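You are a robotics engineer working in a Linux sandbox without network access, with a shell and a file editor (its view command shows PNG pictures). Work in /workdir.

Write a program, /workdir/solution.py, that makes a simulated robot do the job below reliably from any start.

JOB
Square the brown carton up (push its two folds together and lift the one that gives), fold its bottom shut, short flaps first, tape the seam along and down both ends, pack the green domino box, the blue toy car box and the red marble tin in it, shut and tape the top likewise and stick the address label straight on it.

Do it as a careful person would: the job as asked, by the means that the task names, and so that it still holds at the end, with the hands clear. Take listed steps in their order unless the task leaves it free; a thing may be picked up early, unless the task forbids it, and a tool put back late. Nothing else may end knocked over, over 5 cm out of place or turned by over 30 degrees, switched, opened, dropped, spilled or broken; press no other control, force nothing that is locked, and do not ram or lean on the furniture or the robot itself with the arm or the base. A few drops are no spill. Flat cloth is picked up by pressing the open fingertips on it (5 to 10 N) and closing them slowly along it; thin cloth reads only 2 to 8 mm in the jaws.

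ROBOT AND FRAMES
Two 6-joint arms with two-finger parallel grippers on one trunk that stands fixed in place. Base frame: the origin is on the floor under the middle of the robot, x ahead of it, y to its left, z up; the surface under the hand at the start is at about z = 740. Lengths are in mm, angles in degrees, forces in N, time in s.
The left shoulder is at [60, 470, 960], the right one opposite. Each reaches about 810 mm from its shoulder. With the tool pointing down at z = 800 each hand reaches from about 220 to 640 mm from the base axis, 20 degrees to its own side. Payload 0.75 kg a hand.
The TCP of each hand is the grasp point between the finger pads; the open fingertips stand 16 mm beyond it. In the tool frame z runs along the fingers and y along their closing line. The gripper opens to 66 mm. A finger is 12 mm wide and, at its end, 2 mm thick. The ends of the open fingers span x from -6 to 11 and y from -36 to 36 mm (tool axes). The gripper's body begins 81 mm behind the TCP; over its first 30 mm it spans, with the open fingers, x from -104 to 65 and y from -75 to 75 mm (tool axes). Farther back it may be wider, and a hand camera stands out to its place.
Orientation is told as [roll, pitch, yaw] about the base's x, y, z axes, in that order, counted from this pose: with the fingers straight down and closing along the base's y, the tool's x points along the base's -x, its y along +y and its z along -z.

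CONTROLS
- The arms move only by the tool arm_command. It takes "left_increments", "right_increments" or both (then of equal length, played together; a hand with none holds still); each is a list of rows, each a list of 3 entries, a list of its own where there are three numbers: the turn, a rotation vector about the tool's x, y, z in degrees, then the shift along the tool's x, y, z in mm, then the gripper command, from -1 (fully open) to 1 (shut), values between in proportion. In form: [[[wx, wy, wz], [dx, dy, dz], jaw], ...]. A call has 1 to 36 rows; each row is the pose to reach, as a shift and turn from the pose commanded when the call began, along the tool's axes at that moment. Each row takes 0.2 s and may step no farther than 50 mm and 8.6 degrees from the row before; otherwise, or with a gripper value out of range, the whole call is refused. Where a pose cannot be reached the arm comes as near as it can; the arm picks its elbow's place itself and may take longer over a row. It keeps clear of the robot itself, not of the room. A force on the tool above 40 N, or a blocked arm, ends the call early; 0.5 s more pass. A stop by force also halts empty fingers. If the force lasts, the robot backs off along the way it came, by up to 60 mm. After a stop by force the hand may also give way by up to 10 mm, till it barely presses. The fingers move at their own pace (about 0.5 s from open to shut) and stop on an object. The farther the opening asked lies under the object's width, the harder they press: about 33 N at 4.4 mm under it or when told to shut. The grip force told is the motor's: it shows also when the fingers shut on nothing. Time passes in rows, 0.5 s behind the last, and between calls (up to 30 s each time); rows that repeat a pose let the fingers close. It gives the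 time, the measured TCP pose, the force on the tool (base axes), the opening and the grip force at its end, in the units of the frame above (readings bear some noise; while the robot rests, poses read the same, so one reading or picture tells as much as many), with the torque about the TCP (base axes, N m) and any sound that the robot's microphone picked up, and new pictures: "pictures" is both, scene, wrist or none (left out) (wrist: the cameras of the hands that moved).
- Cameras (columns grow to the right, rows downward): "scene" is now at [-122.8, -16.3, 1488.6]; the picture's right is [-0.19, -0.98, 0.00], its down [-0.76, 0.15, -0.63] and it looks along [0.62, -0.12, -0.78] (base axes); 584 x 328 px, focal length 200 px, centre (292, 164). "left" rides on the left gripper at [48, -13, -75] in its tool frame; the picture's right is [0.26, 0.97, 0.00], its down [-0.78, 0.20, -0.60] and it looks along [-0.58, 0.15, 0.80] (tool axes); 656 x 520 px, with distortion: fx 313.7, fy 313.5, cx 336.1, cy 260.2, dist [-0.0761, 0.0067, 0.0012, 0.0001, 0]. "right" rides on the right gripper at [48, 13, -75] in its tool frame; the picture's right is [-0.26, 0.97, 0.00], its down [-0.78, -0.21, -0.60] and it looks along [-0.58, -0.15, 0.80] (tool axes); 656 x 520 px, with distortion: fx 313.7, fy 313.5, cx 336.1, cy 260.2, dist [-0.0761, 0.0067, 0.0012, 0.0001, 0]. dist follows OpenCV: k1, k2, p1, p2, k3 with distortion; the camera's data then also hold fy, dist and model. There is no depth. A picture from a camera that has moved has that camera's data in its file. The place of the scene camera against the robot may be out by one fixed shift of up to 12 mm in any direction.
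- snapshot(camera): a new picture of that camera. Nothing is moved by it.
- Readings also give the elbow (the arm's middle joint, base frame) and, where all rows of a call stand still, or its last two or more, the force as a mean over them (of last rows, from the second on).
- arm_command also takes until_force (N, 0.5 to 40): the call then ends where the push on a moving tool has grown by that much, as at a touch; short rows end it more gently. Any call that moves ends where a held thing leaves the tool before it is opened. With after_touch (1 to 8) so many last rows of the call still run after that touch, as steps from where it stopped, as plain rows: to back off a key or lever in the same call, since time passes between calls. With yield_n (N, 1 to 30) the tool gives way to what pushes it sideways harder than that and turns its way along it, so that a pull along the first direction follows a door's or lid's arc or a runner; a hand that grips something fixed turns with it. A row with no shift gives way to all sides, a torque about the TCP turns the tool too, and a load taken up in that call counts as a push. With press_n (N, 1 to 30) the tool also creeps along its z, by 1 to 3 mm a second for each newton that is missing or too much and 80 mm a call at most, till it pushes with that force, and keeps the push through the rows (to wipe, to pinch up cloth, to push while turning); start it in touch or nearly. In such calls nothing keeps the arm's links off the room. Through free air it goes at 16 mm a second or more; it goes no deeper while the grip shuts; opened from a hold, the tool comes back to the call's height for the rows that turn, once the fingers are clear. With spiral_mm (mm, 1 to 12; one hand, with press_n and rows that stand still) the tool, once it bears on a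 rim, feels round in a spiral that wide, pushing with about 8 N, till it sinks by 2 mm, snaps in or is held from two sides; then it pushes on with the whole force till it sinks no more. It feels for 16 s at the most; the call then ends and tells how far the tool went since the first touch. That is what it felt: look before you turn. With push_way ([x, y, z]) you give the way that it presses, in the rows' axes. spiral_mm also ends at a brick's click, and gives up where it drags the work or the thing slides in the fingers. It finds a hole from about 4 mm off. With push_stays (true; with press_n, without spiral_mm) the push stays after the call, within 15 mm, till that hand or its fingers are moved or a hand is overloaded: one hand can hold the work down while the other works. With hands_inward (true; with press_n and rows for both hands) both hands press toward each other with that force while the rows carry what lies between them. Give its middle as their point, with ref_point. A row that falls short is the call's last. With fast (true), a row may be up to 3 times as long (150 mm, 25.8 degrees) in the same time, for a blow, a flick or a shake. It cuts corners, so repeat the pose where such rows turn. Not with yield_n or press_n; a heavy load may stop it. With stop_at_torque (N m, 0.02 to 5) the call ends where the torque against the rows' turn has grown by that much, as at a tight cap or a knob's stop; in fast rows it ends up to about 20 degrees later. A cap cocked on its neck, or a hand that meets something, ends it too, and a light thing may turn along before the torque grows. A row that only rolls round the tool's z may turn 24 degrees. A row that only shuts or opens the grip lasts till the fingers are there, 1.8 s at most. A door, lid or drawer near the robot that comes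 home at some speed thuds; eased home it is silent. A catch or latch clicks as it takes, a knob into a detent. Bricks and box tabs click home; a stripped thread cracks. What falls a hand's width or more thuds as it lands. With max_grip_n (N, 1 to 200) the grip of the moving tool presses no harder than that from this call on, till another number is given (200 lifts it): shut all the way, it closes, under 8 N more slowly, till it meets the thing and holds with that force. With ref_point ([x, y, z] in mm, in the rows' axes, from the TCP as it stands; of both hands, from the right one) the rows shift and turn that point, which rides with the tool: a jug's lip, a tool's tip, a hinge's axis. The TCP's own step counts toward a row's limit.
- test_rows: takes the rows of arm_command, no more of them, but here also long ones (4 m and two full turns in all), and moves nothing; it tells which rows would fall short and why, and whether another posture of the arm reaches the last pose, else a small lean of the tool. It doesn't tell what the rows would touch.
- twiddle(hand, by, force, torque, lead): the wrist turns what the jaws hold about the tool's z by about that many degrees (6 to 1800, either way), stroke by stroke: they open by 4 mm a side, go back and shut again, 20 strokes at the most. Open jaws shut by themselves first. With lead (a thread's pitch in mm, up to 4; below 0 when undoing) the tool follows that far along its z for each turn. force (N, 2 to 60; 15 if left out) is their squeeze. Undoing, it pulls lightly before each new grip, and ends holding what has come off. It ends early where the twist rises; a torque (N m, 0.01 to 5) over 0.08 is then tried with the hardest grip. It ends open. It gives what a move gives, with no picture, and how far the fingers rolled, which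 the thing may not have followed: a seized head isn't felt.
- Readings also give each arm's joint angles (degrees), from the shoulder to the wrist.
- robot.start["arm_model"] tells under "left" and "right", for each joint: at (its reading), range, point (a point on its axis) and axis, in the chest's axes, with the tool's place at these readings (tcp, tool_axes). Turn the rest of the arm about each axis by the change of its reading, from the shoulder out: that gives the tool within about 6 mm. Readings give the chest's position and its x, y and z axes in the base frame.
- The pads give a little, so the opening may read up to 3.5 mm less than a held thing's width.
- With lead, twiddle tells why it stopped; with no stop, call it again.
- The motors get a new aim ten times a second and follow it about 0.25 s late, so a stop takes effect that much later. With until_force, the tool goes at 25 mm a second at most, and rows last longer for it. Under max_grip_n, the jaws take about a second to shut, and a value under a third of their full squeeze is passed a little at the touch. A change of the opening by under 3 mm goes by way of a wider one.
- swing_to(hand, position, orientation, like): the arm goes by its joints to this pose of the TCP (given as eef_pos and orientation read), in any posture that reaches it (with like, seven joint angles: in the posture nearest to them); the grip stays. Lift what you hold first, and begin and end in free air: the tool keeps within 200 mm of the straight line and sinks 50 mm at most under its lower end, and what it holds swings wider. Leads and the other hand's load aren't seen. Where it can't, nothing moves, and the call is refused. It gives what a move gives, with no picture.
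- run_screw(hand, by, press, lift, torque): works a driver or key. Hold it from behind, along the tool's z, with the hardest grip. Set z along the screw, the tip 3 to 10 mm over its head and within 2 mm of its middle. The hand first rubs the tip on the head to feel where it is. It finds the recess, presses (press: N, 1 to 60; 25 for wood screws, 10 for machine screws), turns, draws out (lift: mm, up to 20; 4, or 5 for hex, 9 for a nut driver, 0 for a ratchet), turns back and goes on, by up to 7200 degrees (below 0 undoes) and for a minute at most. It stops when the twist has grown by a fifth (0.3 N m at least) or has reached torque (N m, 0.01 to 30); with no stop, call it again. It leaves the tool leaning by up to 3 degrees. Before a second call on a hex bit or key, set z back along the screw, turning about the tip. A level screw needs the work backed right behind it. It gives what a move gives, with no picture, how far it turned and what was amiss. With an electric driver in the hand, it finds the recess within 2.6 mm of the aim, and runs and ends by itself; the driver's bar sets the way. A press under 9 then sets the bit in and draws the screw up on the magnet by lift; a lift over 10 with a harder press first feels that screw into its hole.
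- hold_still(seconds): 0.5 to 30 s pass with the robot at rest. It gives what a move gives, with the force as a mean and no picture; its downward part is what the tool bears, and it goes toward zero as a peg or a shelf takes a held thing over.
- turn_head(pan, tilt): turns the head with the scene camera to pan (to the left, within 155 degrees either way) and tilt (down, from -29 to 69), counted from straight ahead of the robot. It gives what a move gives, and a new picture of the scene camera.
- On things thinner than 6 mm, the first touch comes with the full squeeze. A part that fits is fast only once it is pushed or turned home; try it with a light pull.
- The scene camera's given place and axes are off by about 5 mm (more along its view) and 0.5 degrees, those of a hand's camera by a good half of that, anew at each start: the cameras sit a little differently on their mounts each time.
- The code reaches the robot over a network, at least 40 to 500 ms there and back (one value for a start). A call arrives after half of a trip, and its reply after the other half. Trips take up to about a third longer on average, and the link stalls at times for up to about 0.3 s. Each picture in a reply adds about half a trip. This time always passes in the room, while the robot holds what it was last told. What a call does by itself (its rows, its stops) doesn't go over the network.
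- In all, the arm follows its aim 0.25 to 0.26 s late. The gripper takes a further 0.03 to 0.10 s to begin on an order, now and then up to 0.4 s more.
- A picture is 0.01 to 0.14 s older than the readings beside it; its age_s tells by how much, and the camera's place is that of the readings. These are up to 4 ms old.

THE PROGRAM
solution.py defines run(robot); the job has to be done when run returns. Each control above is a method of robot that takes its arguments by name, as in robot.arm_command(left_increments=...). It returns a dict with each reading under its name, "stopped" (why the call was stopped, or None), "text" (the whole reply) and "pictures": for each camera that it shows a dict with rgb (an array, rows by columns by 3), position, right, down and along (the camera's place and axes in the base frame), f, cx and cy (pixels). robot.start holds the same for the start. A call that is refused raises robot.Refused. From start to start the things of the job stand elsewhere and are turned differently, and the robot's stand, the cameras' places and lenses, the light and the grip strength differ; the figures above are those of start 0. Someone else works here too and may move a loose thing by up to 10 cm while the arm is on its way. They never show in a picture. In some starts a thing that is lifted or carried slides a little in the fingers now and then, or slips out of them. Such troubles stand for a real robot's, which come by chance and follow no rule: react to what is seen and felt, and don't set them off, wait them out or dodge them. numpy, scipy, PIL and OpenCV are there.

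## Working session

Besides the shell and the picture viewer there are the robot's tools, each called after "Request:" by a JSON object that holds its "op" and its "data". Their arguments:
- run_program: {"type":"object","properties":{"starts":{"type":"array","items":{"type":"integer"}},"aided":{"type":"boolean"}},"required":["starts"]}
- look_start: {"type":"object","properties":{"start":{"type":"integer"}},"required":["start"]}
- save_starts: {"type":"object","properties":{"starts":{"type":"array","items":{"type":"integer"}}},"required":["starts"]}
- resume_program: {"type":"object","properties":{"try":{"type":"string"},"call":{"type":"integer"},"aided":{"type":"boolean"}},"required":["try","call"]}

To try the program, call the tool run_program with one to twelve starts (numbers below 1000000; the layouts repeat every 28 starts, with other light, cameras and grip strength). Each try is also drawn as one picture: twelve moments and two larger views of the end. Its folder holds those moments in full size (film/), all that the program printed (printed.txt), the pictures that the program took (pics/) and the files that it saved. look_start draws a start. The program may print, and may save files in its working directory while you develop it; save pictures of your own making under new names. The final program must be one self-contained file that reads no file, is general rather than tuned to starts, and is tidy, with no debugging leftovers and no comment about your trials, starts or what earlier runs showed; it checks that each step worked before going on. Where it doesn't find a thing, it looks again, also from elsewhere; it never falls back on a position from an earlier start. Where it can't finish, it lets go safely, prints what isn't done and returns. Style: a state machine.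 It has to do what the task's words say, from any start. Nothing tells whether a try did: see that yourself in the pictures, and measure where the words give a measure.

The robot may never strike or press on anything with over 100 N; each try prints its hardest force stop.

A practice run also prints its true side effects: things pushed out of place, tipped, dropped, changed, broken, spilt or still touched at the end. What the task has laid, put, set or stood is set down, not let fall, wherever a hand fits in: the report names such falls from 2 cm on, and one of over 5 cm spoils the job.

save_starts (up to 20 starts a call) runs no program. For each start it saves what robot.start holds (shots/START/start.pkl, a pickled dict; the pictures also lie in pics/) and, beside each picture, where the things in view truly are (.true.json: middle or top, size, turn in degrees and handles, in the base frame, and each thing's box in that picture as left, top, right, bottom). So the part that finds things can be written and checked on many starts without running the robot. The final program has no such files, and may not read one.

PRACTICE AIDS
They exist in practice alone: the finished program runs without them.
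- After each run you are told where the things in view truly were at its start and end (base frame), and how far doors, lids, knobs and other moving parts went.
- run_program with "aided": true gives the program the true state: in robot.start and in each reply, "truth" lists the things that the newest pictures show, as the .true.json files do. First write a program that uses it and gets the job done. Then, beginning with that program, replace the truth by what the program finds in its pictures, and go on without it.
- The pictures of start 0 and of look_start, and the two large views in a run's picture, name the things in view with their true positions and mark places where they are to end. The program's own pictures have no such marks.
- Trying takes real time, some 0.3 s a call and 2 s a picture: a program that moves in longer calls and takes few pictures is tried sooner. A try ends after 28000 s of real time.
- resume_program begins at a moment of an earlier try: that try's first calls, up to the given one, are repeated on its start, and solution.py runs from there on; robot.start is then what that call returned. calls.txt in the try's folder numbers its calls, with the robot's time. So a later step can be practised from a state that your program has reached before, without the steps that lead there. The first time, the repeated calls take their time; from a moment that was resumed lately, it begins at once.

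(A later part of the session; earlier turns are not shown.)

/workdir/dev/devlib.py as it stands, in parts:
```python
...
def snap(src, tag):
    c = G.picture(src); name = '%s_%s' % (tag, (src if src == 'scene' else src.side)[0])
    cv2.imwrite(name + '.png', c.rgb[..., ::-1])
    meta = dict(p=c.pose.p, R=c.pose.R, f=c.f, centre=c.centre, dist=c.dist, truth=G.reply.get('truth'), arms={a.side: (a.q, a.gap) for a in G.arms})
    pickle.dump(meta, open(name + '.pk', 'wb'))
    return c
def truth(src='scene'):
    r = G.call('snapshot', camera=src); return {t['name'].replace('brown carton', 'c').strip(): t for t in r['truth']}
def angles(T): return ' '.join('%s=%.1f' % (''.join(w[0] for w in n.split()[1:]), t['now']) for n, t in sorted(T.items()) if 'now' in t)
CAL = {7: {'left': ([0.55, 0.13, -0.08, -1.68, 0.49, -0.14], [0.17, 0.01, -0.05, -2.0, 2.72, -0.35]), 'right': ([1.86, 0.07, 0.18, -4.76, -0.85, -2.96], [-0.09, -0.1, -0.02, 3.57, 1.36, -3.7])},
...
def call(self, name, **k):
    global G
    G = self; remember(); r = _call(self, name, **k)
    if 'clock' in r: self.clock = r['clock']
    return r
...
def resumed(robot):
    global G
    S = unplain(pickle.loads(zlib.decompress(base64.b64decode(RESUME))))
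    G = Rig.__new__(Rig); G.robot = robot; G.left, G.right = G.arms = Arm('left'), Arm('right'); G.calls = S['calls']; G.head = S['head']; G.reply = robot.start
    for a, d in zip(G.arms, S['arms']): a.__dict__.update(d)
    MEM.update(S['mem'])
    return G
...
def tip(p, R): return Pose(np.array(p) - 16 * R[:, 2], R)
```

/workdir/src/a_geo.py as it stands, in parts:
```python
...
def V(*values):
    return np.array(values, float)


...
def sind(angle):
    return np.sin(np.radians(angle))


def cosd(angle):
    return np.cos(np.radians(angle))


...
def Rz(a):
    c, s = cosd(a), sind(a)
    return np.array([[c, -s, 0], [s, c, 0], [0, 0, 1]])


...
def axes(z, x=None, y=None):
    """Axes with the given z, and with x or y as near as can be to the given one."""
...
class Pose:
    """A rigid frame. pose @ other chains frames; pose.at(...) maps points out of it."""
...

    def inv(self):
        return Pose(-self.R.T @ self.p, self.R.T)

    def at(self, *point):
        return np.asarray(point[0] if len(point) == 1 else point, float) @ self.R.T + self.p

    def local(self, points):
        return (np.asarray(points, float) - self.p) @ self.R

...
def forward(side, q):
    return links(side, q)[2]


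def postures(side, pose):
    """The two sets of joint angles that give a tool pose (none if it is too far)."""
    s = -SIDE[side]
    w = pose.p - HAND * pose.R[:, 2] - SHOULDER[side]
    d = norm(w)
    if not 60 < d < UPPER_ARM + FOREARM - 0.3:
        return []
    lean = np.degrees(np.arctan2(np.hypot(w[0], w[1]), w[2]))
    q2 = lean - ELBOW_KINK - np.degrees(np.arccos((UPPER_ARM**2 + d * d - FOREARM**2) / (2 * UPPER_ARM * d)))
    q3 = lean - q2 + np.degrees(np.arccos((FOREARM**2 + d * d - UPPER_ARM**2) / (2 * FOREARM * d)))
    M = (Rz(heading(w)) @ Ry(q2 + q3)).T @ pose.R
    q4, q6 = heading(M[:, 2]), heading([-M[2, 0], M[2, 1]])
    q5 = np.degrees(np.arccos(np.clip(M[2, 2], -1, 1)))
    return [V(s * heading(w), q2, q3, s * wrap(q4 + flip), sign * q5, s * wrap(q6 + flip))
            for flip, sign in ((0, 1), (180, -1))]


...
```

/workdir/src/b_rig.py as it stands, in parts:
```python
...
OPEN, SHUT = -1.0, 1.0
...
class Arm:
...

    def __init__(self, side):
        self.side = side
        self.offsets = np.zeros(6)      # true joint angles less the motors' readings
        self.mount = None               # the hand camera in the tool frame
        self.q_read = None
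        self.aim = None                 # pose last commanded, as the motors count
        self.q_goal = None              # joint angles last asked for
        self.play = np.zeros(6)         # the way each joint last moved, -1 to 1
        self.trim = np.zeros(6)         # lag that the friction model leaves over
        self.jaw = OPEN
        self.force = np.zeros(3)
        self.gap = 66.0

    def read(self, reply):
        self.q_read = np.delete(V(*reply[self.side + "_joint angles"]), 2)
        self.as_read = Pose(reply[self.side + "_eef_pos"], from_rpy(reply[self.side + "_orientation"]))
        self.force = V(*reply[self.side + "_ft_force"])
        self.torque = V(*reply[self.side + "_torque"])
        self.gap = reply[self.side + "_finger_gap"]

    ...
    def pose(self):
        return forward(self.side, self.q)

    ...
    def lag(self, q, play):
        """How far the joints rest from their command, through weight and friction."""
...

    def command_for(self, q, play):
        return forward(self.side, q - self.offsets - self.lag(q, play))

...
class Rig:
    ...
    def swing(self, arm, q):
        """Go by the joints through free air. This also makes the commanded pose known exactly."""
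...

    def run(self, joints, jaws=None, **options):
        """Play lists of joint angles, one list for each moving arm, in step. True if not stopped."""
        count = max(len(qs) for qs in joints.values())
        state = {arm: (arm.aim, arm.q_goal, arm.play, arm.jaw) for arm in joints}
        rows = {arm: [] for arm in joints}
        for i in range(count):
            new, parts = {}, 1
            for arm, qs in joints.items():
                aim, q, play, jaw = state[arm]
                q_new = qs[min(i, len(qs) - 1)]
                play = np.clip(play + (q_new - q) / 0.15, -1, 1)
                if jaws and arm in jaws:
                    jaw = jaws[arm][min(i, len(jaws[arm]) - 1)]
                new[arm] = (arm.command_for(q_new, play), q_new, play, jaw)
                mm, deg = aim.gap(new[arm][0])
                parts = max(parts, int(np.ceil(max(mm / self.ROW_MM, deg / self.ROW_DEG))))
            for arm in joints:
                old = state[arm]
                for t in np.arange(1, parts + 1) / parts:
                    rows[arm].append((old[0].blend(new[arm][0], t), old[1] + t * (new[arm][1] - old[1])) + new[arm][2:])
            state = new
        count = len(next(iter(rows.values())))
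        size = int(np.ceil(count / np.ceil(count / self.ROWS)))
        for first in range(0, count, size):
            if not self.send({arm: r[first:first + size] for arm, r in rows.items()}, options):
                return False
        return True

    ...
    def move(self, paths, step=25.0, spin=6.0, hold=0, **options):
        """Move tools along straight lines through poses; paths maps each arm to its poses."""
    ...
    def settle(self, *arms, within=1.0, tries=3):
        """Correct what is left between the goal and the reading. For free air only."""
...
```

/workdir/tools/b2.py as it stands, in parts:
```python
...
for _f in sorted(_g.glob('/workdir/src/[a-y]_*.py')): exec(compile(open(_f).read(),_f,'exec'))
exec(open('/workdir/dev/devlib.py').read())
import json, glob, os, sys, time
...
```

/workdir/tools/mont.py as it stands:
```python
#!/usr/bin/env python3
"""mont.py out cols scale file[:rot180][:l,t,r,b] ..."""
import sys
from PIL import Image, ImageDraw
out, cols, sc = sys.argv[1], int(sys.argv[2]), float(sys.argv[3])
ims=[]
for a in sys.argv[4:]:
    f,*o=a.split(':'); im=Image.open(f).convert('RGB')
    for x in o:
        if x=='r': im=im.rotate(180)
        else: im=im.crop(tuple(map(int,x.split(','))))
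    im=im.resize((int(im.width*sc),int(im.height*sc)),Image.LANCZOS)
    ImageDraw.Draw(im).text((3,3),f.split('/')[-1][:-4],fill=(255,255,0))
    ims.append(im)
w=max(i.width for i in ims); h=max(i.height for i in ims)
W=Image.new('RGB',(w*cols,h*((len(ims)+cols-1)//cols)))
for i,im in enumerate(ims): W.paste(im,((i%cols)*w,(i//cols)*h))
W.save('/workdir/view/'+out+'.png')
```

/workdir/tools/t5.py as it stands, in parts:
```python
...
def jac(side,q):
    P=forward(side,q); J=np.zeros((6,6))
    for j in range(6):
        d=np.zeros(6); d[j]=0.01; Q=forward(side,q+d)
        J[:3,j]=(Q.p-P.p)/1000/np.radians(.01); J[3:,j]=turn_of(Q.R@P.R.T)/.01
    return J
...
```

```bash
cd /workdir; python3 - <<'E'
import re
s=open('src/a_geo.py').read()
s=s.replace('''def postures(side, pose):''','''def levers(side, q):
    """How the TCP moves, in metres a radian, with each joint (one row a joint)."""
    here = forward(side, q).p
    return np.array([forward(side, q + 0.01 * row).p - here for row in np.eye(6)]) / np.radians(10)


def postures(side, pose):''')
open('src/a_geo.py','w').write(s)
s=open('src/b_rig.py').read()
s=s.replace('''        self.jaw = OPEN
        self.force''','''        self.push = np.zeros(3)         # force that the tool is to exert
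        self.jaw = OPEN
        self.force''')
s=s.replace('''    def command_for(self, q, play):
        return forward(self.side, q - self.offsets - self.lag(q, play))''','''    def command_for(self, q, play, push=None):
        give = 0 if push is None or not push.any() else self.SOFTNESS * (levers(self.side, q) @ push)
        return forward(self.side, q - self.offsets - self.lag(q, play) + give)''')
s=s.replace('''    def __init__(self, side):
        self.side = side''','''    SOFTNESS = V(0.33, 0.21, 0.2, 0.72, 0.3, 2.0)    # degrees that each joint gives per N m

    def __init__(self, side):
        self.side = side''')
s=s.replace("def run(self, joints, jaws=None, **options):","def run(self, joints, jaws=None, push=None, **options):")
s=s.replace('''                new[arm] = (arm.command_for(q_new, play), q_new, play, jaw)''','''                force = arm.push + ((push or {}).get(arm, arm.push) - arm.push) * (i + 1) / count
                new[arm] = (arm.command_for(q_new, play, force), q_new, play, jaw)''')
s=s.replace('''        count = len(next(iter(rows.values())))
''','''        for arm in push or ():
            arm.push = V(*push[arm])
        count = len(next(iter(rows.values())))
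''')
open('src/b_rig.py','w').write(s)
s=open('dev/devlib.py').read()
s+='''
def tr(reply=None): return {t['name'].replace('brown carton', 'c').strip(): t for t in (reply or G.reply).get('truth', [])}
'''
open('dev/devlib.py','w').write(s)
E
cat > dev/e7.py <<'E'
def main(robot):
    g = resumed(robot); L, R = g.arms
    T = truth(); print([k for k in g.reply])
    def trial(al, zl, ar, zr, face='x', F=30):
        T = tr(); C = Pose(V(*T['c']['centre'][:2], 740), Rz(T['c']['yaw'])); u = C.R[:, 0]
        def lean(a, s):
            z = C.R @ V(s * sind(a), 0, -cosd(a))
            return axes(z, x=-s * u) if face == 'x' else axes(z, y=-u)
        tl = lambda uu, z: tip(C.at(uu, 0, z), lean(al, 1)); trr = lambda uu, z: tip(C.at(uu, 0, z), lean(ar, -1))
        h = 6 if face == 'x' else 2
        g.move({L: tl(-140, 25), R: trr(310, 25)}); g.move({L: tl(-135, zl), R: trr(305, zr)}, step=6); g.settle(L, R)
        g.move({L: tl(-120 - h, zl), R: trr(290 + h, zr)}, step=4)
        ok = g.run({L: [L.q_goal] * 8, R: [R.q_goal] * 8}, push={L: F * u, R: -F * u})
        out = 'trial %s: ' % [al, zl, ar, zr, face] + ' tips %s %s F %s %s th %s' % (C.local(L.pose.at(0, 0, 16)), C.local(R.pose.at(0, 0, 16)), (L.force @ C.R).round(), (R.force @ C.R).round(), tr()['c left wall']['now'])
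        if ok:
            g.move({R: R.goal + V(0, 0, 25) - 2 * u}, step=4)
            out += ' lifted th %s z %s' % (tr()['c left wall']['now'], tr()['c']['centre'][2])
        print(out)
        if tr()['c left wall']['now'] > 4: return True
        if ok: g.move({R: R.goal - V(0, 0, 25) + 2 * u}, step=6)
        g.run({L: [L.q_goal] * 3, R: [R.q_goal] * 3}, push={L: 0 * u, R: 0 * u})
        g.move({L: [L.goal + -12 * u, L.goal + V(0, 0, 40) - 14 * u], R: [R.goal + 12 * u, R.goal + V(0, 0, 40) + 14 * u]})
        if not ok: g.swing(L, L.q_goal); g.swing(R, R.q_goal)
    for t in [(14, 0, 14, 2), (19, 0, 30, 6.5), (17, 0, 30, 8.5), (17, 0, 30, 4.5), (22, 0, 40, 6), (14, 0, 11, 2), (23, -1, 23, 2, 'y'), (35, 1.5, 35, 8, 'y'), (35, 3, 35, 6, 'y')]:
        if trial(*t): break
    snap('scene', 'b')
E
sed -i 's/    for a, d in zip(G.arms, S\[.arms.\]): a.__dict__.update(d)/&/' dev/devlib.py; tools/mk e7.py 008 4
```

```text
008_start7
built 18:03:57
```

Request:
{"op": "resume_program", "data": {"try": "008_start7", "call": 4, "aided": true}}

```text
start 7: the program ran to its end; ended at 20 s after 8 calls; force stops 0; side effects: carton is still touched; carton right is still touched; carton back is still touched; picture: runs/012_start7/film.png
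truly, at the start (base frame, mm): brown carton middle [426.0, -65.0, 742.0], turned -90.0 degrees; green domino box middle [370.0, 183.0, 758.0], turned 28.0 degrees; brown carton inside top [381.0, -65.0, 828.0], turned -90.0 degrees; blue toy car box middle [471.0, 357.0, 760.0], turned -71.0 degrees; red marble tin middle [294.0, -446.0, 766.0], turned -81.0 degrees; address label middle [579.0, 170.0, 815.0], turned -119.0 degrees; brown carton front bottom flap middle [332.0, -65.0, 742.0], turned to 0.0 degrees (shut 90.0, open 0.0); brown carton left bottom flap middle [336.0, -29.0, 749.0], turned to 0.0 degrees (shut 90.0, open 0.0); brown carton back bottom flap middle [332.0, -234.0, 752.0], turned to 0.0 degrees (shut 90.0, open 0.0); brown carton left wall middle [426.0, -30.0, 749.0], turned to 2.0 degrees (shut 90.0, open 0.0); brown carton back wall middle [425.0, -235.0, 752.0], turned to 178.0 degrees (shut 90.0, open 0.0); brown carton front top flap middle [520.0, -65.0, 742.0], turned to 0.0 degrees (shut 90.0, open 0.0); brown carton left top flap middle [516.0, -30.0, 749.0], turned to 0.0 degrees (shut 90.0, open 0.0); brown carton back top flap middle [519.0, -235.0, 752.0], turned to 0.0 degrees (shut 90.0, open 0.0); label feeder middle [607.0, 154.0, 777.0], turned -119.0 degrees; red tape gun middle [521.0, -446.0, 769.0], turned -10.0 degrees
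truly, at the end (base frame, mm): brown carton middle [426.0, -62.0, 742.0], turned -90.0 degrees; green domino box middle [370.0, 183.0, 758.0], turned 28.0 degrees; brown carton inside top [381.0, -62.0, 828.0], turned -90.0 degrees; blue toy car box middle [471.0, 357.0, 760.0], turned -71.0 degrees; red marble tin middle [294.0, -446.0, 766.0], turned -81.0 degrees; address label middle [579.0, 170.0, 815.0], turned -119.0 degrees; brown carton left wall middle [426.0, -27.0, 749.0], turned to 2.0 degrees (shut 90.0, open 0.0); brown carton right wall middle [427.0, -267.0, 745.0], turned to 2.0 degrees (shut 90.0, open 0.0); brown carton back wall middle [427.0, -232.0, 752.0], turned to 178.0 degrees (shut 90.0, open 0.0); brown carton right top flap middle [517.0, -267.0, 745.0], turned to -0.0 degrees (shut 90.0, open 0.0); brown carton left bottom flap middle [336.0, -27.0, 749.0], turned to 0.0 degrees (shut 90.0, open 0.0); brown carton left top flap middle [516.0, -26.0, 749.0], turned to 0.0 degrees (shut 90.0, open 0.0); brown carton right bottom flap middle [337.0, -267.0, 745.0], turned to -0.0 degrees (shut 90.0, open 0.0); red tape gun middle [521.0, -446.0, 769.0], turned -10.0 degrees; brown carton back top flap middle [520.0, -231.0, 752.0], turned to 0.0 degrees (shut 90.0, open 0.0); brown carton front bottom flap middle [332.0, -62.0, 742.0], turned to 0.0 degrees (shut 90.0, open 0.0)
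truly, parts that move: brown carton front bottom flap turns from 90 (shut) to 0 (open) degrees: 0 at the start, 0 to 0 on the way, 0 at the end; brown carton left bottom flap turns from 90 (shut) to 0 (open) degrees: 0 at the start, 0 to 0 on the way, 0 at the end; brown carton back bottom flap turns from 90 (shut) to 0 (open) degrees: 0 at the start, 0 to 0 on the way, 0 at the end; brown carton left wall turns from 90 (shut) to 0 (open) degrees: 2 at the start, 2 to 2 on the way, 2 at the end; brown carton back wall turns from 90 (shut) to 0 (open) degrees: 178 at the start, 178 to 178 on the way, 178 at the end; brown carton front top flap turns from 90 (shut) to 0 (open) degrees: 0 at the start, 0 to 0 on the way, 0 at the end; brown carton left top flap turns from 90 (shut) to 0 (open) degrees: 0 at the start, 0 to 0 on the way, 0 at the end; brown carton back top flap turns from 90 (shut) to 0 (open) degrees: 0 at the start, 0 to 0 on the way, 0 at the end
```

```bash
cd /workdir; tools/last 260
```

```text
18:04:44
/workdir/runs/012_start7
['stopped', 'text', 'taken', 'truth', 'pictures']
Traceback (most recent call last):
  File "solution.py", line 510, in dev_run
    try: main(robot)
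         ~~~~^^^^^^^
  File "solution.py", line 540, in main
    if trial(*t): break
       ~~~~~^^^^
  File "solution.py", line 531, in trial
    g.move({R: R.goal + V(0, 0, 25) - 2 * u}, step=4)
               ~~~~~~~~~~~~~~~~~~~~~^~~~~~~
TypeError: unsupported operand type(s) for -: 'Pose' and 'float'
```

```bash
cd /workdir; python3 - <<'E'
s=open('src/a_geo.py').read()
s=s.replace('''    def inv(self):''','''    def __sub__(self, shift):
        return Pose(self.p - shift, self.R)

    def inv(self):''')
open('src/a_geo.py','w').write(s)
E
tools/mk e7.py 008 4
```

```text
008_start7
built 18:04:54
```

Request:
{"op": "resume_program", "data": {"try": "008_start7", "call": 4, "aided": true}}

```text
start 7: the program ran to its end; ended at 23 s after 10 calls; force stops 0; side effects: carton is still touched; carton right is still touched; carton left is still touched; carton back is still touched; picture: runs/013_start7/film.png
truly, at the start (base frame, mm): brown carton middle [426.0, -65.0, 742.0], turned -90.0 degrees; green domino box middle [370.0, 183.0, 758.0], turned 28.0 degrees; brown carton inside top [381.0, -65.0, 828.0], turned -90.0 degrees; blue toy car box middle [471.0, 357.0, 760.0], turned -71.0 degrees; red marble tin middle [294.0, -446.0, 766.0], turned -81.0 degrees; address label middle [579.0, 170.0, 815.0], turned -119.0 degrees; brown carton front bottom flap middle [332.0, -65.0, 742.0], turned to 0.0 degrees (shut 90.0, open 0.0); brown carton left bottom flap middle [336.0, -29.0, 749.0], turned to 0.0 degrees (shut 90.0, open 0.0); brown carton back bottom flap middle [332.0, -234.0, 752.0], turned to 0.0 degrees (shut 90.0, open 0.0); brown carton left wall middle [426.0, -30.0, 749.0], turned to 2.0 degrees (shut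 90.0, open 0.0); brown carton back wall middle [425.0, -235.0, 752.0], turned to 178.0 degrees (shut 90.0, open 0.0); brown carton front top flap middle [520.0, -65.0, 742.0], turned to 0.0 degrees (shut 90.0, open 0.0); brown carton left top flap middle [516.0, -30.0, 749.0], turned to 0.0 degrees (shut 90.0, open 0.0); brown carton back top flap middle [519.0, -235.0, 752.0], turned to 0.0 degrees (shut 90.0, open 0.0); label feeder middle [607.0, 154.0, 777.0], turned -119.0 degrees; red tape gun middle [521.0, -446.0, 769.0], turned -10.0 degrees
truly, at the end (base frame, mm): brown carton middle [426.0, -64.0, 742.0], turned -90.0 degrees; green domino box middle [370.0, 183.0, 758.0], turned 28.0 degrees; brown carton inside top [381.0, -64.0, 829.0], turned -90.0 degrees; blue toy car box middle [471.0, 357.0, 760.0], turned -71.0 degrees; red marble tin middle [294.0, -446.0, 766.0], turned -81.0 degrees; address label middle [579.0, 170.0, 815.0], turned -119.0 degrees; brown carton left wall middle [426.0, -27.0, 764.0], turned to 12.2 degrees (shut 90.0, open 0.0); brown carton right wall middle [426.0, -268.0, 760.0], turned to 12.2 degrees (shut 90.0, open 0.0); brown carton left bottom flap middle [336.0, -27.0, 764.0], turned to 0.0 degrees (shut 90.0, open 0.0); brown carton back wall middle [426.0, -230.0, 782.0], turned to 167.8 degrees (shut 90.0, open 0.0); brown carton left top flap middle [516.0, -26.0, 764.0], turned to 0.0 degrees (shut 90.0, open 0.0); brown carton right top flap middle [516.0, -267.0, 760.0], turned to -0.0 degrees (shut 90.0, open 0.0); brown carton right bottom flap middle [336.0, -268.0, 760.0], turned to -0.0 degrees (shut 90.0, open 0.0); red tape gun middle [521.0, -446.0, 769.0], turned -10.0 degrees; brown carton back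 top flap middle [520.0, -230.0, 782.0], turned to 0.0 degrees (shut 90.0, open 0.0); brown carton front bottom flap middle [332.0, -64.0, 742.0], turned to 0.0 degrees (shut 90.0, open 0.0)
truly, parts that move: brown carton front bottom flap turns from 90 (shut) to 0 (open) degrees: 0 at the start, 0 to 0 on the way, 0 at the end; brown carton left bottom flap turns from 90 (shut) to 0 (open) degrees: 0 at the start, 0 to 0 on the way, 0 at the end; brown carton back bottom flap turns from 90 (shut) to 0 (open) degrees: 0 at the start, 0 to 0 on the way, 0 at the end; brown carton left wall turns from 90 (shut) to 0 (open) degrees: 2 at the start, 2 to 12.2 on the way, 12.2 at the end; brown carton back wall turns from 90 (shut) to 0 (open) degrees: 178 at the start, 167.8 to 178 on the way, 167.8 at the end; brown carton front top flap turns from 90 (shut) to 0 (open) degrees: 0 at the start, 0 to 0 on the way, 0 at the end; brown carton left top flap turns from 90 (shut) to 0 (open) degrees: 0 at the start, 0 to 0 on the way, 0 at the end; brown carton back top flap turns from 90 (shut) to 0 (open) degrees: 0 at the start, 0 to 0 on the way, 0 at the end
```

```bash
cd /workdir; tools/last 260
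```

```text
18:05:40
/workdir/runs/013_start7
['stopped', 'text', 'taken', 'truth', 'pictures']
trial [14, 0, 14, 2, 'x']:  tips [-124.6   -3.     2.7] [291.2   1.9   3.2] F [-29.  -2.   6.] [25. -5.  2.] th 2.1 lifted th 12.1 z 742.0
```

```bash
cd /workdir; ls runs/005_start7/*.png runs/006_start7/*.png; python3 tools/mont.py a 3 0.75 runs/005_start7/gun{0,1,3,4,5,7}_r.png
```

```text
runs/005_start7/film.png
runs/006_start7/film.png
runs/006_start7/gun0_r.png
runs/006_start7/gun1_r.png
runs/006_start7/gun2_r.png
runs/006_start7/gun5_r.png
runs/006_start7/gun6_r.png
runs/006_start7/s0_s.pngTraceback (most recent call last):
  File "/workdir/tools/mont.py", line 8, in <module>
    f,*o=a.split(':'); im=Image.open(f).convert('RGB')
                          ~~~~~~~~~~^^^
    fp = builtins.open(filename, "rb")
FileNotFoundError: [Errno 2] No such file or directory: 'runs/005_start7/gun0_r.png'
```

View /workdir/view/a.png

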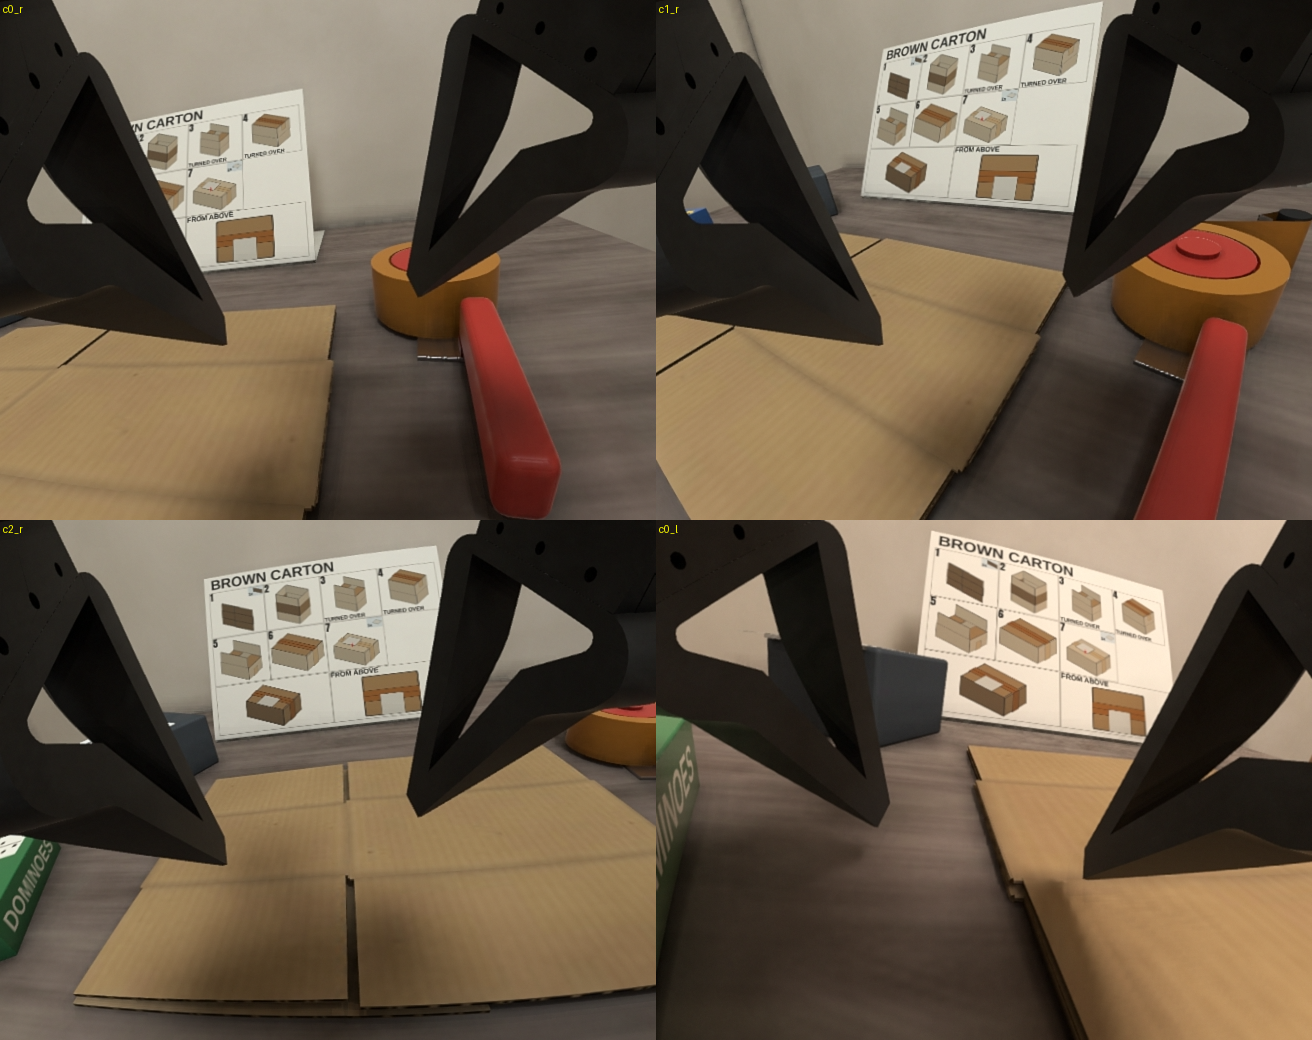

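```bash
cd /workdir; python3 tools/mont.py a 2 1 runs/006_start7/gun{0,1,5,6}_r.png
```

```text
(no output)
```

View /workdir/view/a.png

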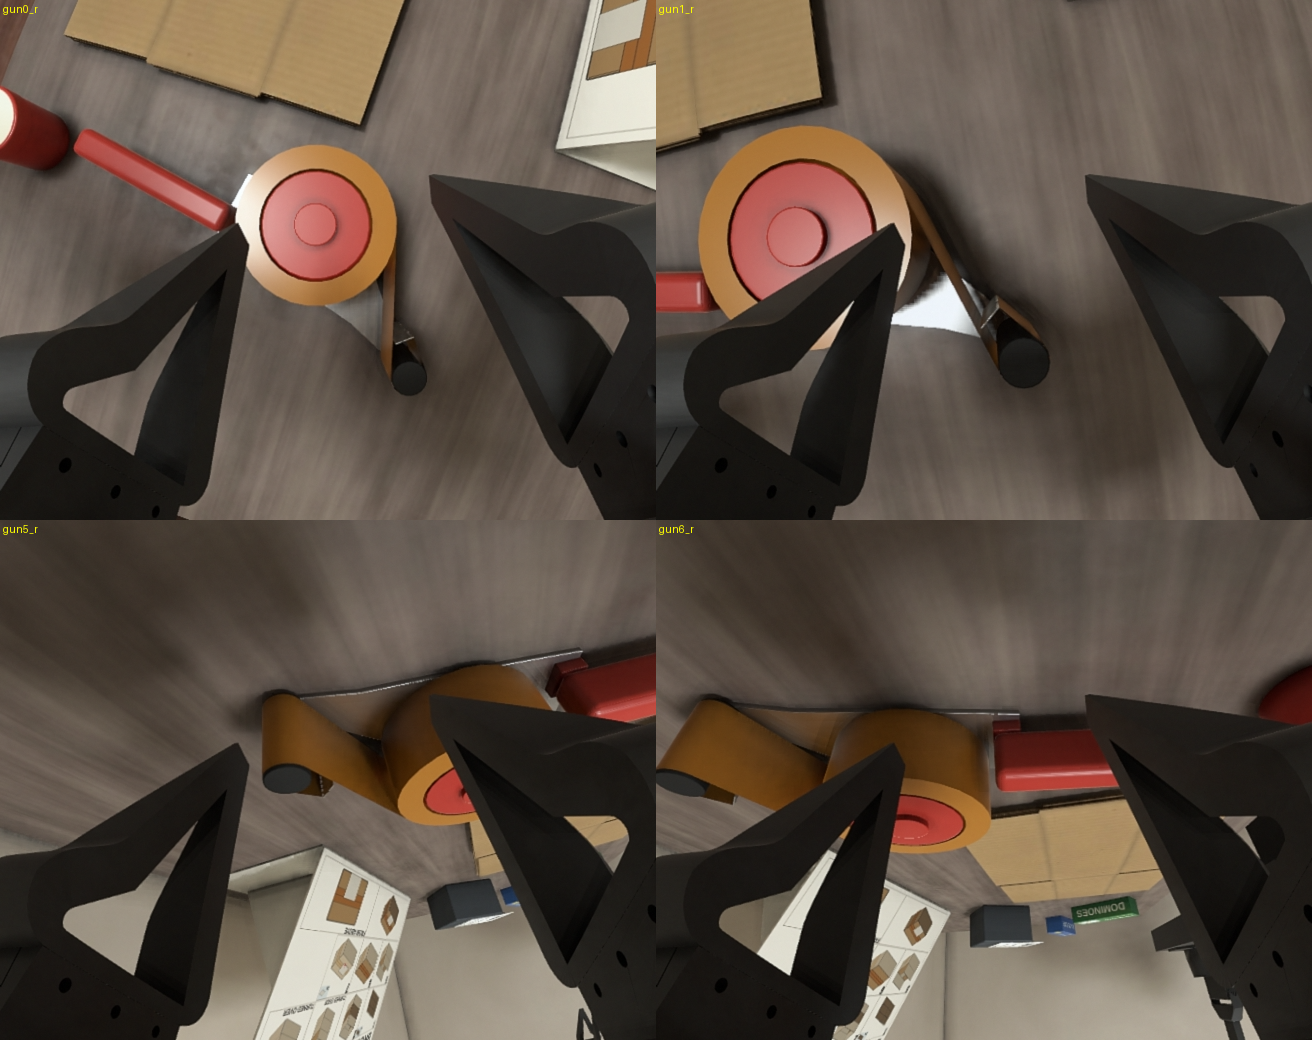

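```bash
cd /workdir; cat > dev/e8.py <<'E'
def main(robot):
    g = resumed(robot); L, R = g.arms
    T = truth(); C = Pose(V(*T['c']['centre'][:2], 740), Rz(T['c']['yaw'])); u = C.R[:, 0]
    def lean(a, s): return axes(C.R @ V(s * sind(a), 0, -cosd(a)), x=-s * u)
    def rep(tag):
        T = tr(); print(tag, '#%d' % g.calls, 'tips %s %s F %s %s' % (C.local(L.pose.at(0, 0, 16)), C.local(R.pose.at(0, 0, 16)), (L.force @ C.R).round(), (R.force @ C.R).round()), T['c']['centre'], T['c']['yaw'], angles(T))
    for th in (20, 30, 40, 55, 70, 80):
        al = min(14 + (th - 12) * .8, 44)
        g.move({L: tip(C.at(-120 - 6 * cosd(al), 0, 6 * sind(al) - 1.5), lean(al, 1)), R: tip(C.at(120 + 170 * cosd(th) + 3.5 * sind(th) + 6, 0, 170 * sind(th) - 5), lean(14, -1))}, step=6, spin=2, push={L: 2 * u, R: -2 * u})
        rep('th %d' % th)
    snap('scene', 'a')
    for k in range(5):
        g.move({R: R.goal + 8 * u}, step=4, push={R: 0 * u}); rep('back')
    g.move({R: R.goal + 30 * u + V(0, 0, 30)}); rep('off'); g.call('hold_still', seconds=10); rep('wait')
    snap('scene', 'b')
E
tools/mk e8.py 013 9; cat runs/013_start7/calls.txt
```

```text
013_start7
built 18:09:44
1 1.4 s swing_to
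2 3.1 s swing_to
3 4.9 s arm_command
4 8.8 s arm_command
5 9.2 s snapshot
6 10.8 s arm_command
7 12.7 s arm_command
8 13.8 s arm_command
9 14.9 s arm_command
10 15.9 s arm_command
11 17.4 s arm_command
12 19.9 s arm_command
13 22.1 s arm_command
14 22.5 s snapshot
```

```bash
cd /workdir; tools/mk e8.py 013 14
```

```text
013_start7
built 18:09:54
```

Request:
{"op": "resume_program", "data": {"try": "013_start7", "call": 14, "aided": true}}

```text
start 7: the program ran to its end; ended at 55 s after 16 calls; force stops 0; side effects: none; picture: runs/014_start7/film.png
truly, at the start (base frame, mm): brown carton middle [426.0, -65.0, 742.0], turned -90.0 degrees; green domino box middle [370.0, 183.0, 758.0], turned 28.0 degrees; brown carton inside top [381.0, -65.0, 828.0], turned -90.0 degrees; blue toy car box middle [471.0, 357.0, 760.0], turned -71.0 degrees; red marble tin middle [294.0, -446.0, 766.0], turned -81.0 degrees; address label middle [579.0, 170.0, 815.0], turned -119.0 degrees; brown carton front bottom flap middle [332.0, -65.0, 742.0], turned to 0.0 degrees (shut 90.0, open 0.0); brown carton left bottom flap middle [336.0, -29.0, 749.0], turned to 0.0 degrees (shut 90.0, open 0.0); brown carton back bottom flap middle [332.0, -234.0, 752.0], turned to 0.0 degrees (shut 90.0, open 0.0); brown carton left wall middle [426.0, -30.0, 749.0], turned to 2.0 degrees (shut 90.0, open 0.0); brown carton back wall middle [425.0, -235.0, 752.0], turned to 178.0 degrees (shut 90.0, open 0.0); brown carton front top flap middle [520.0, -65.0, 742.0], turned to 0.0 degrees (shut 90.0, open 0.0); brown carton left top flap middle [516.0, -30.0, 749.0], turned to 0.0 degrees (shut 90.0, open 0.0); brown carton back top flap middle [519.0,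 -235.0, 752.0], turned to 0.0 degrees (shut 90.0, open 0.0); label feeder middle [607.0, 154.0, 777.0], turned -119.0 degrees; red tape gun middle [521.0, -446.0, 769.0], turned -10.0 degrees
truly, at the end (base frame, mm): brown carton middle [426.0, -62.0, 742.0], turned -90.0 degrees; green domino box middle [370.0, 183.0, 758.0], turned 28.0 degrees; brown carton inside top [382.0, -61.0, 828.0], turned -90.0 degrees; blue toy car box middle [471.0, 357.0, 760.0], turned -71.0 degrees; red marble tin middle [294.0, -446.0, 766.0], turned -81.0 degrees; address label middle [579.0, 170.0, 815.0], turned -119.0 degrees; brown carton left wall middle [426.0, -27.0, 749.0], turned to 2.0 degrees (shut 90.0, open 0.0); brown carton left bottom flap middle [336.0, -26.0, 749.0], turned to 0.0 degrees (shut 90.0, open 0.0); brown carton left top flap middle [516.0, -27.0, 749.0], turned to 0.0 degrees (shut 90.0, open 0.0); brown carton front bottom flap middle [332.0, -61.0, 742.0], turned to 0.0 degrees (shut 90.0, open 0.0); brown carton front top flap middle [520.0, -62.0, 742.0], turned to 0.0 degrees (shut 90.0, open 0.0); label feeder middle [607.0, 154.0, 777.0], turned -119.0 degrees; brown carton back wall middle [425.0, -232.0, 752.0], turned to 178.0 degrees (shut 90.0, open 0.0); brown carton right top flap middle [515.0, -267.0, 745.0], turned to -0.0 degrees (shut 90.0, open 0.0); brown carton back top flap middle [519.0, -232.0, 751.0], turned to 0.1 degrees (shut 90.0, open 0.0); brown carton back bottom flap middle [332.0, -231.0, 751.0], turned to 0.1 degrees (shut 90.0, open 0.0)
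truly, parts that move: brown carton front bottom flap turns from 90 (shut) to 0 (open) degrees: 0 at the start, 0 to 0 on the way, 0 at the end; brown carton left bottom flap turns from 90 (shut) to 0 (open) degrees: 0 at the start, 0 to 0 on the way, 0 at the end; brown carton back bottom flap turns from 90 (shut) to 0 (open) degrees: 0 at the start, 0 to 0.1 on the way, 0.1 at the end; brown carton left wall turns from 90 (shut) to 0 (open) degrees: 2 at the start, 2 to 12.4 on the way, 2 at the end; brown carton back wall turns from 90 (shut) to 0 (open) degrees: 178 at the start, 167.6 to 178 on the way, 178 at the end; brown carton front top flap turns from 90 (shut) to 0 (open) degrees: 0 at the start, 0 to 0 on the way, 0 at the end; brown carton left top flap turns from 90 (shut) to 0 (open) degrees: 0 at the start, 0 to 0 on the way, 0 at the end; brown carton back top flap turns from 90 (shut) to 0 (open) degrees: 0 at the start, 0 to 0.1 on the way, 0.1 at the end
```

```bash
cd /workdir; tools/last 260;  python3 tools/mont.py a 2 2 L/a_s.png:150,20,450,230 L/b_s.png:150,20,450,230
```

```text
18:11:06
/workdir/runs/014_start7
th 20 #16 tips [-125.3   -2.     3.1] [286.8   0.1  54.9] F [4. 6. 2.] [ 2. -1. -5.] [426.0, -62.0, 753.0] -90.0 bbf=0.0 btf=0.0 bw=173.0 fbf=0.0 ftf=0.0 lbf=0.0 ltf=0.0 lw=7.0 rbf=-0.0
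th 30 #17 tips [-126.3   -1.4    4.6] [274.    0.9  83.2] F [1. 2. 2.] [ 1. -1. -4.] [426.0, -61.0, 742.0] -90.0 bbf=0.1 btf=0.1 bw=178.0 fbf=0.0 ftf=0.0 lbf=0.0 ltf=0.0 lw=2.0 rbf=-0.0
th 40 #18 tips [-124.4   -0.8    6.5] [257.3  -0.4 106.9] F [ 2.  2. -0.] [-0. -1. -4.] [426.0, -62.0, 742.0] -90.0 bbf=0.1 btf=0.1 bw=178.0 fbf=0.0 ftf=0.0 lbf=0.0 ltf=0.0 lw=2.0 rbf=-0.0
th 55 #19 tips [-125.    -1.4    6.2] [225.5  -0.3 136.7] F [-5. -1. 10.] [-0.  1. -4.] [426.0, -62.0, 742.0] -90.0 bbf=0.1 btf=0.1 bw=178.0 fbf=0.0 ftf=0.0 lbf=0.0 ltf=0.0 lw=2.0 rbf=-0.0
th 70 #20 tips [-125.3   -1.1    6.4] [187.   -0.3 155.4] F [-4. -0. 11.] [ 3. -5. -1.] [426.0, -62.0, 742.0] -90.0 bbf=0.1 btf=0.1 bw=178.0 fbf=0.0 ftf=0.0 lbf=0.0 ltf=0.0 lw=2.0 rbf=-0.0
th 80 #21 tips [-125.3   -1.1    6.4] [158.6  -1.2 163.7] F [-4. -1. 11.] [ 5. -6. -2.] [426.0, -62.0, 742.0] -90.0 bbf=0.1 btf=0.1 bw=178.0 fbf=0.0 ftf=0.0 lbf=0.0 ltf=0.0 lw=2.0 rbf=-0.0
back #23 tips [-125.1   -1.4    6.7] [168.1   1.  164.2] F [-4. -2. 12.] [-3.  6. -1.] [426.0, -62.0, 742.0] -90.0 bbf=0.1 btf=0.1 bw=178.0 fbf=0.0 ftf=0.0 lbf=0.0 ltf=0.0 lw=2.0
back #24 tips [-125.1   -1.4    6.7] [176.    0.8 164.3] F [-4. -1. 11.] [-3.  6. -0.] [426.0, -62.0, 742.0] -90.0 bbf=0.1 btf=0.1 bw=178.0 fbf=0.0 ftf=0.0 lbf=0.0 ltf=0.0 lw=2.0
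back #25 tips [-125.1   -1.4    6.7] [183.7  -0.  164.5] F [-4. -1. 11.] [-3.  7.  0.] [426.0, -62.0, 742.0] -90.0 bbf=0.1 btf=0.1 bw=178.0 fbf=0.0 ftf=0.0 lbf=0.0 ltf=0.0 lw=2.0
back #26 tips [-125.1   -1.4    6.7] [191.4   1.1 164.5] F [-3. -2. 11.] [-3.  6. -1.] [426.0, -62.0, 742.0] -90.0 bbf=0.1 btf=0.1 bw=178.0 fbf=0.0 ftf=0.0 lbf=0.0 ltf=0.0 lw=2.0
back #27 tips [-125.1   -1.4    6.7] [199.1   0.9 164.1] F [-3. -1. 11.] [-3.  6. -1.] [426.0, -62.0, 742.0] -90.0 bbf=0.1 btf=0.1 bw=178.0 fbf=0.0 ftf=0.0 lbf=0.0 ltf=0.0 lw=2.0
off #28 tips [-124.9   -1.3    6.8] [230.9  -0.9 193.7] F [-4. -1. 11.] [ 0.  1. -3.] [426.0, -62.0, 742.0] -90.0 bbf=0.1 btf=0.1 bw=178.0 fbf=0.0 ftf=0.0 lbf=0.0 ltf=0.0 lw=2.0
wait #29 tips [-125.7   -1.2    6. ] [231.8   1.3 197.6] F [-3. -0. 11.] [-0.  1. -2.] [426.0, -62.0, 742.0] -90.0 bbf=0.1 btf=0.1 bw=178.0 fbf=0.0 ftf=0.0 lbf=0.0 ltf=0.0 lw=2.0
```

View /workdir/view/a.png

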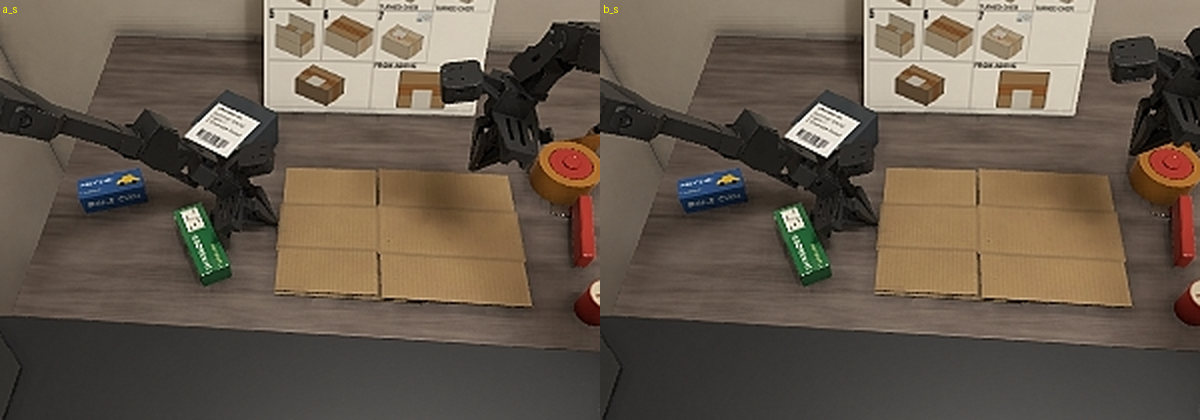

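```bash
cd /workdir; python3 - <<'E'
s=open('dev/devlib.py').read()
s=s.replace("""def angles(T): return ' '.join('%s=%.1f' % (''.join(w[0] for w in n.split()[1:]), t['now']) for n, t in sorted(T.items()) if 'now' in t)""",
"""def angles(T): return ' '.join('%s=%.0f' % (''.join(w[0] for w in n.split()[1:] if w != 'flap'), t['now']) for n, t in sorted(T.items()) if 'now' in t and abs(t['now']) >= .5)""")
open('dev/devlib.py','w').write(s)
s=open('dev/e8.py').read()
s=s.replace("for th in (20, 30, 40, 55, 70, 80):","for th, F in ((18, 22), (25, 16), (32, 12), (40, 9), (50, 7), (60, 5), (70, 4), (80, 3)):").replace("min(14 + (th - 12) * .8, 44)","np.clip(14 + (th - 25) * .8, 14, 44)").replace("L: 2 * u, R: -2 * u","L: F * u, R: -F * u").replace("6 * sind(al) - 1.5","9 * sind(al) - 1.5")
s=s.replace("range(5)","range(6)").replace("8 * u}","12 * u}")
open('dev/e8.py','w').write(s)
E
tools/mk e8.py 013 14
```

```text
013_start7
built 18:11:36
```

Request:
{"op": "resume_program", "data": {"try": "013_start7", "call": 14, "aided": true}}

```text
start 7: the program ran to its end; ended at 59 s after 19 calls; force stops 0; side effects: none; picture: runs/015_start7/film.png
truly, at the start (base frame, mm): brown carton middle [426.0, -65.0, 742.0], turned -90.0 degrees; green domino box middle [370.0, 183.0, 758.0], turned 28.0 degrees; brown carton inside top [381.0, -65.0, 828.0], turned -90.0 degrees; blue toy car box middle [471.0, 357.0, 760.0], turned -71.0 degrees; red marble tin middle [294.0, -446.0, 766.0], turned -81.0 degrees; address label middle [579.0, 170.0, 815.0], turned -119.0 degrees; brown carton front bottom flap middle [332.0, -65.0, 742.0], turned to 0.0 degrees (shut 90.0, open 0.0); brown carton left bottom flap middle [336.0, -29.0, 749.0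], turned to 0.0 degrees (shut 90.0, open 0.0); brown carton back bottom flap middle [332.0, -234.0, 752.0], turned to 0.0 degrees (shut 90.0, open 0.0); brown carton left wall middle [426.0, -30.0, 749.0], turned to 2.0 degrees (shut 90.0, open 0.0); brown carton back wall middle [425.0, -235.0, 752.0], turned to 178.0 degrees (shut 90.0, open 0.0); brown carton front top flap middle [520.0, -65.0, 742.0], turned to 0.0 degrees (shut 90.0, open 0.0); brown carton left top flap middle [516.0, -30.0, 749.0], turned to 0.0 degrees (shut 90.0, open 0.0); brown carton back top flap middle [519.0, -235.0, 752.0], turned to 0.0 degrees (shut 90.0, open 0.0); label feeder middle [607.0, 154.0, 777.0], turned -119.0 degrees; red tape gun middle [521.0, -446.0, 769.0], turned -10.0 degrees
truly, at the end (base frame, mm): brown carton middle [423.0, -68.0, 742.0], turned -91.0 degrees; green domino box middle [370.0, 183.0, 758.0], turned 28.0 degrees; brown carton inside top [379.0, -67.0, 828.0], turned -91.0 degrees; blue toy car box middle [471.0, 357.0, 760.0], turned -71.0 degrees; red marble tin middle [294.0, -446.0, 766.0], turned -81.0 degrees; address label middle [579.0, 170.0, 815.0], turned -119.0 degrees; brown carton left wall middle [424.0, -27.0, 774.0], turned to 19.5 degrees (shut 90.0, open 0.0); brown carton left bottom flap middle [334.0, -26.0, 774.0], turned to 0.0 degrees (shut 90.0, open 0.0); brown carton left top flap middle [514.0, -28.0, 774.0], turned to 0.0 degrees (shut 90.0, open 0.0); brown carton front bottom flap middle [329.0, -66.0, 742.0], turned to 0.4 degrees (shut 90.0, open 0.0); brown carton front top flap middle [517.0, -69.0, 742.0], turned to 0.5 degrees (shut 90.0, open 0.0); brown carton back wall middle [421.0, -228.0, 802.0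], turned to 160.5 degrees (shut 90.0, open 0.0); brown carton right wall middle [420.0, -268.0, 770.0], turned to 19.5 degrees (shut 90.0, open 0.0); brown carton back top flap middle [515.0, -229.0, 802.0], turned to 0.0 degrees (shut 90.0, open 0.0); label feeder middle [607.0, 154.0, 777.0], turned -119.0 degrees; brown carton back bottom flap middle [327.0, -226.0, 802.0], turned to 0.0 degrees (shut 90.0, open 0.0)
truly, parts that move: brown carton front bottom flap turns from 90 (shut) to 0 (open) degrees: 0 at the start, 0 to 0.4 on the way, 0.4 at the end; brown carton left bottom flap turns from 90 (shut) to 0 (open) degrees: 0 at the start, 0 to 0 on the way, 0 at the end; brown carton back bottom flap turns from 90 (shut) to 0 (open) degrees: 0 at the start, 0 to 0 on the way, 0 at the end; brown carton left wall turns from 90 (shut) to 0 (open) degrees: 2 at the start, 2 to 80.4 on the way, 19.5 at the end; brown carton back wall turns from 90 (shut) to 0 (open) degrees: 178 at the start, 99.6 to 178 on the way, 160.5 at the end; brown carton front top flap turns from 90 (shut) to 0 (open) degrees: 0 at the start, 0 to 0.5 on the way, 0.5 at the end; brown carton left top flap turns from 90 (shut) to 0 (open) degrees: 0 at the start, 0 to 0 on the way, 0 at the end; brown carton back top flap turns from 90 (shut) to 0 (open) degrees: 0 at the start, 0 to 0 on the way, 0 at the end
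```

```bash
cd /workdir; tools/last 260;  python3 tools/mont.py a 2 2 L/a_s.png:150,20,450,230 L/b_s.png:150,20,450,230
```

```text
18:12:23
/workdir/runs/015_start7
th 18 #16 tips [-123.4   -3.1    1.9] [284.4   2.6  52.9] F [-8.  9.  4.] [15. -2. -1.] [426.0, -65.0, 742.0] -90.0 bw=160 lw=20 rw=20
th 25 #17 tips [-123.    -3.2    2.1] [277.1   2.9  72.8] F [-6.  6.  0.] [10. -1. -1.] [426.0, -65.0, 742.0] -90.0 bw=153 lw=27 rw=27
th 32 #18 tips [-123.    -3.5    3.6] [267.1   0.8  89.8] F [-2.  6.  1.] [ 7. -0. -2.] [425.0, -65.0, 742.0] -90.0 bw=146 lw=34 rw=34
th 40 #19 tips [-123.4   -3.3    4.5] [253.8  -0.5 107.1] F [-2.  4. -1.] [ 4. -1. -4.] [425.0, -64.0, 743.0] -90.0 bw=139 lw=41 rw=41
th 50 #20 tips [-123.9   -3.2    5. ] [234.7   0.2 129. ] F [ 0.  5. -0.] [ 3.  0. -4.] [425.0, -63.0, 745.0] -90.0 bw=130 lw=50 rw=50
th 60 #21 tips [-123.5   -3.5    6.7] [212.4   0.1 146.6] F [-2.  0.  5.] [ 2. -1. -3.] [424.0, -63.0, 746.0] -90.0 bw=120 lw=60 rw=60
th 70 #22 tips [-123.8   -3.4    6.7] [187.2   0.5 156.8] F [-2. -1.  6.] [ 5. -6.  1.] [425.0, -63.0, 745.0] -90.0 bw=110 lw=70 rw=70
th 80 #23 tips [-123.9   -3.3    6.6] [159.1  -0.3 164.6] F [-1. -0.  7.] [ 5. -6.  0.] [425.0, -64.0, 745.0] -90.0 bw=100 lw=80 rw=80
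back #25 tips [-124.    -4.1    6.4] [173.9   1.2 163.9] F [-2. -1.  8.] [-3.  6. -1.] [425.0, -63.0, 747.0] -90.0 bw=106 lw=74 rw=74
back #26 tips [-124.    -4.1    6.4] [185.6   0.9 163.6] F [-2. -2. 10.] [-2.  6. -0.] [425.0, -63.0, 749.0] -90.0 bw=111 lw=69 rw=69
back #27 tips [-123.8   -4.     6.5] [197.1   1.5 163.8] F [-2. -2.  9.] [-3.  7. -2.] [425.0, -63.0, 751.0] -90.0 bw=117 lw=63 rw=63
back #28 tips [-123.8   -4.     6.5] [208.8   2.1 163.2] F [-2. -1.  9.] [-2.  6. -2.] [425.0, -63.0, 754.0] -90.0 bw=123 lw=57 rw=57
back #29 tips [-123.7   -4.3    6.6] [219.9   0.6 163.4] F [-1. -0.  8.] [-2.  5. -0.] [423.0, -68.0, 742.0] -91.0 bw=160 ft=0 lw=20 rw=20
back #30 tips [-123.3   -3.8    7.1] [232.    0.2 164.1] F [-1. -1.  9.] [-2.  6. -2.] [423.0, -68.0, 742.0] -91.0 bw=160 ft=0 lw=20 rw=20
off #31 tips [-123.3   -3.8    7.1] [262.7  -0.  193.6] F [-2. -1.  8.] [-0. -0. -5.] [423.0, -68.0, 742.0] -91.0 bw=160 ft=0 lw=20 rw=20
wait #32 tips [-123.9   -3.6    6.4] [264.4   1.2 196.3] F [-1. -1.  8.] [-0.  2. -1.] [423.0, -68.0, 742.0] -91.0 bw=160 ft=0 lw=20 rw=20
```

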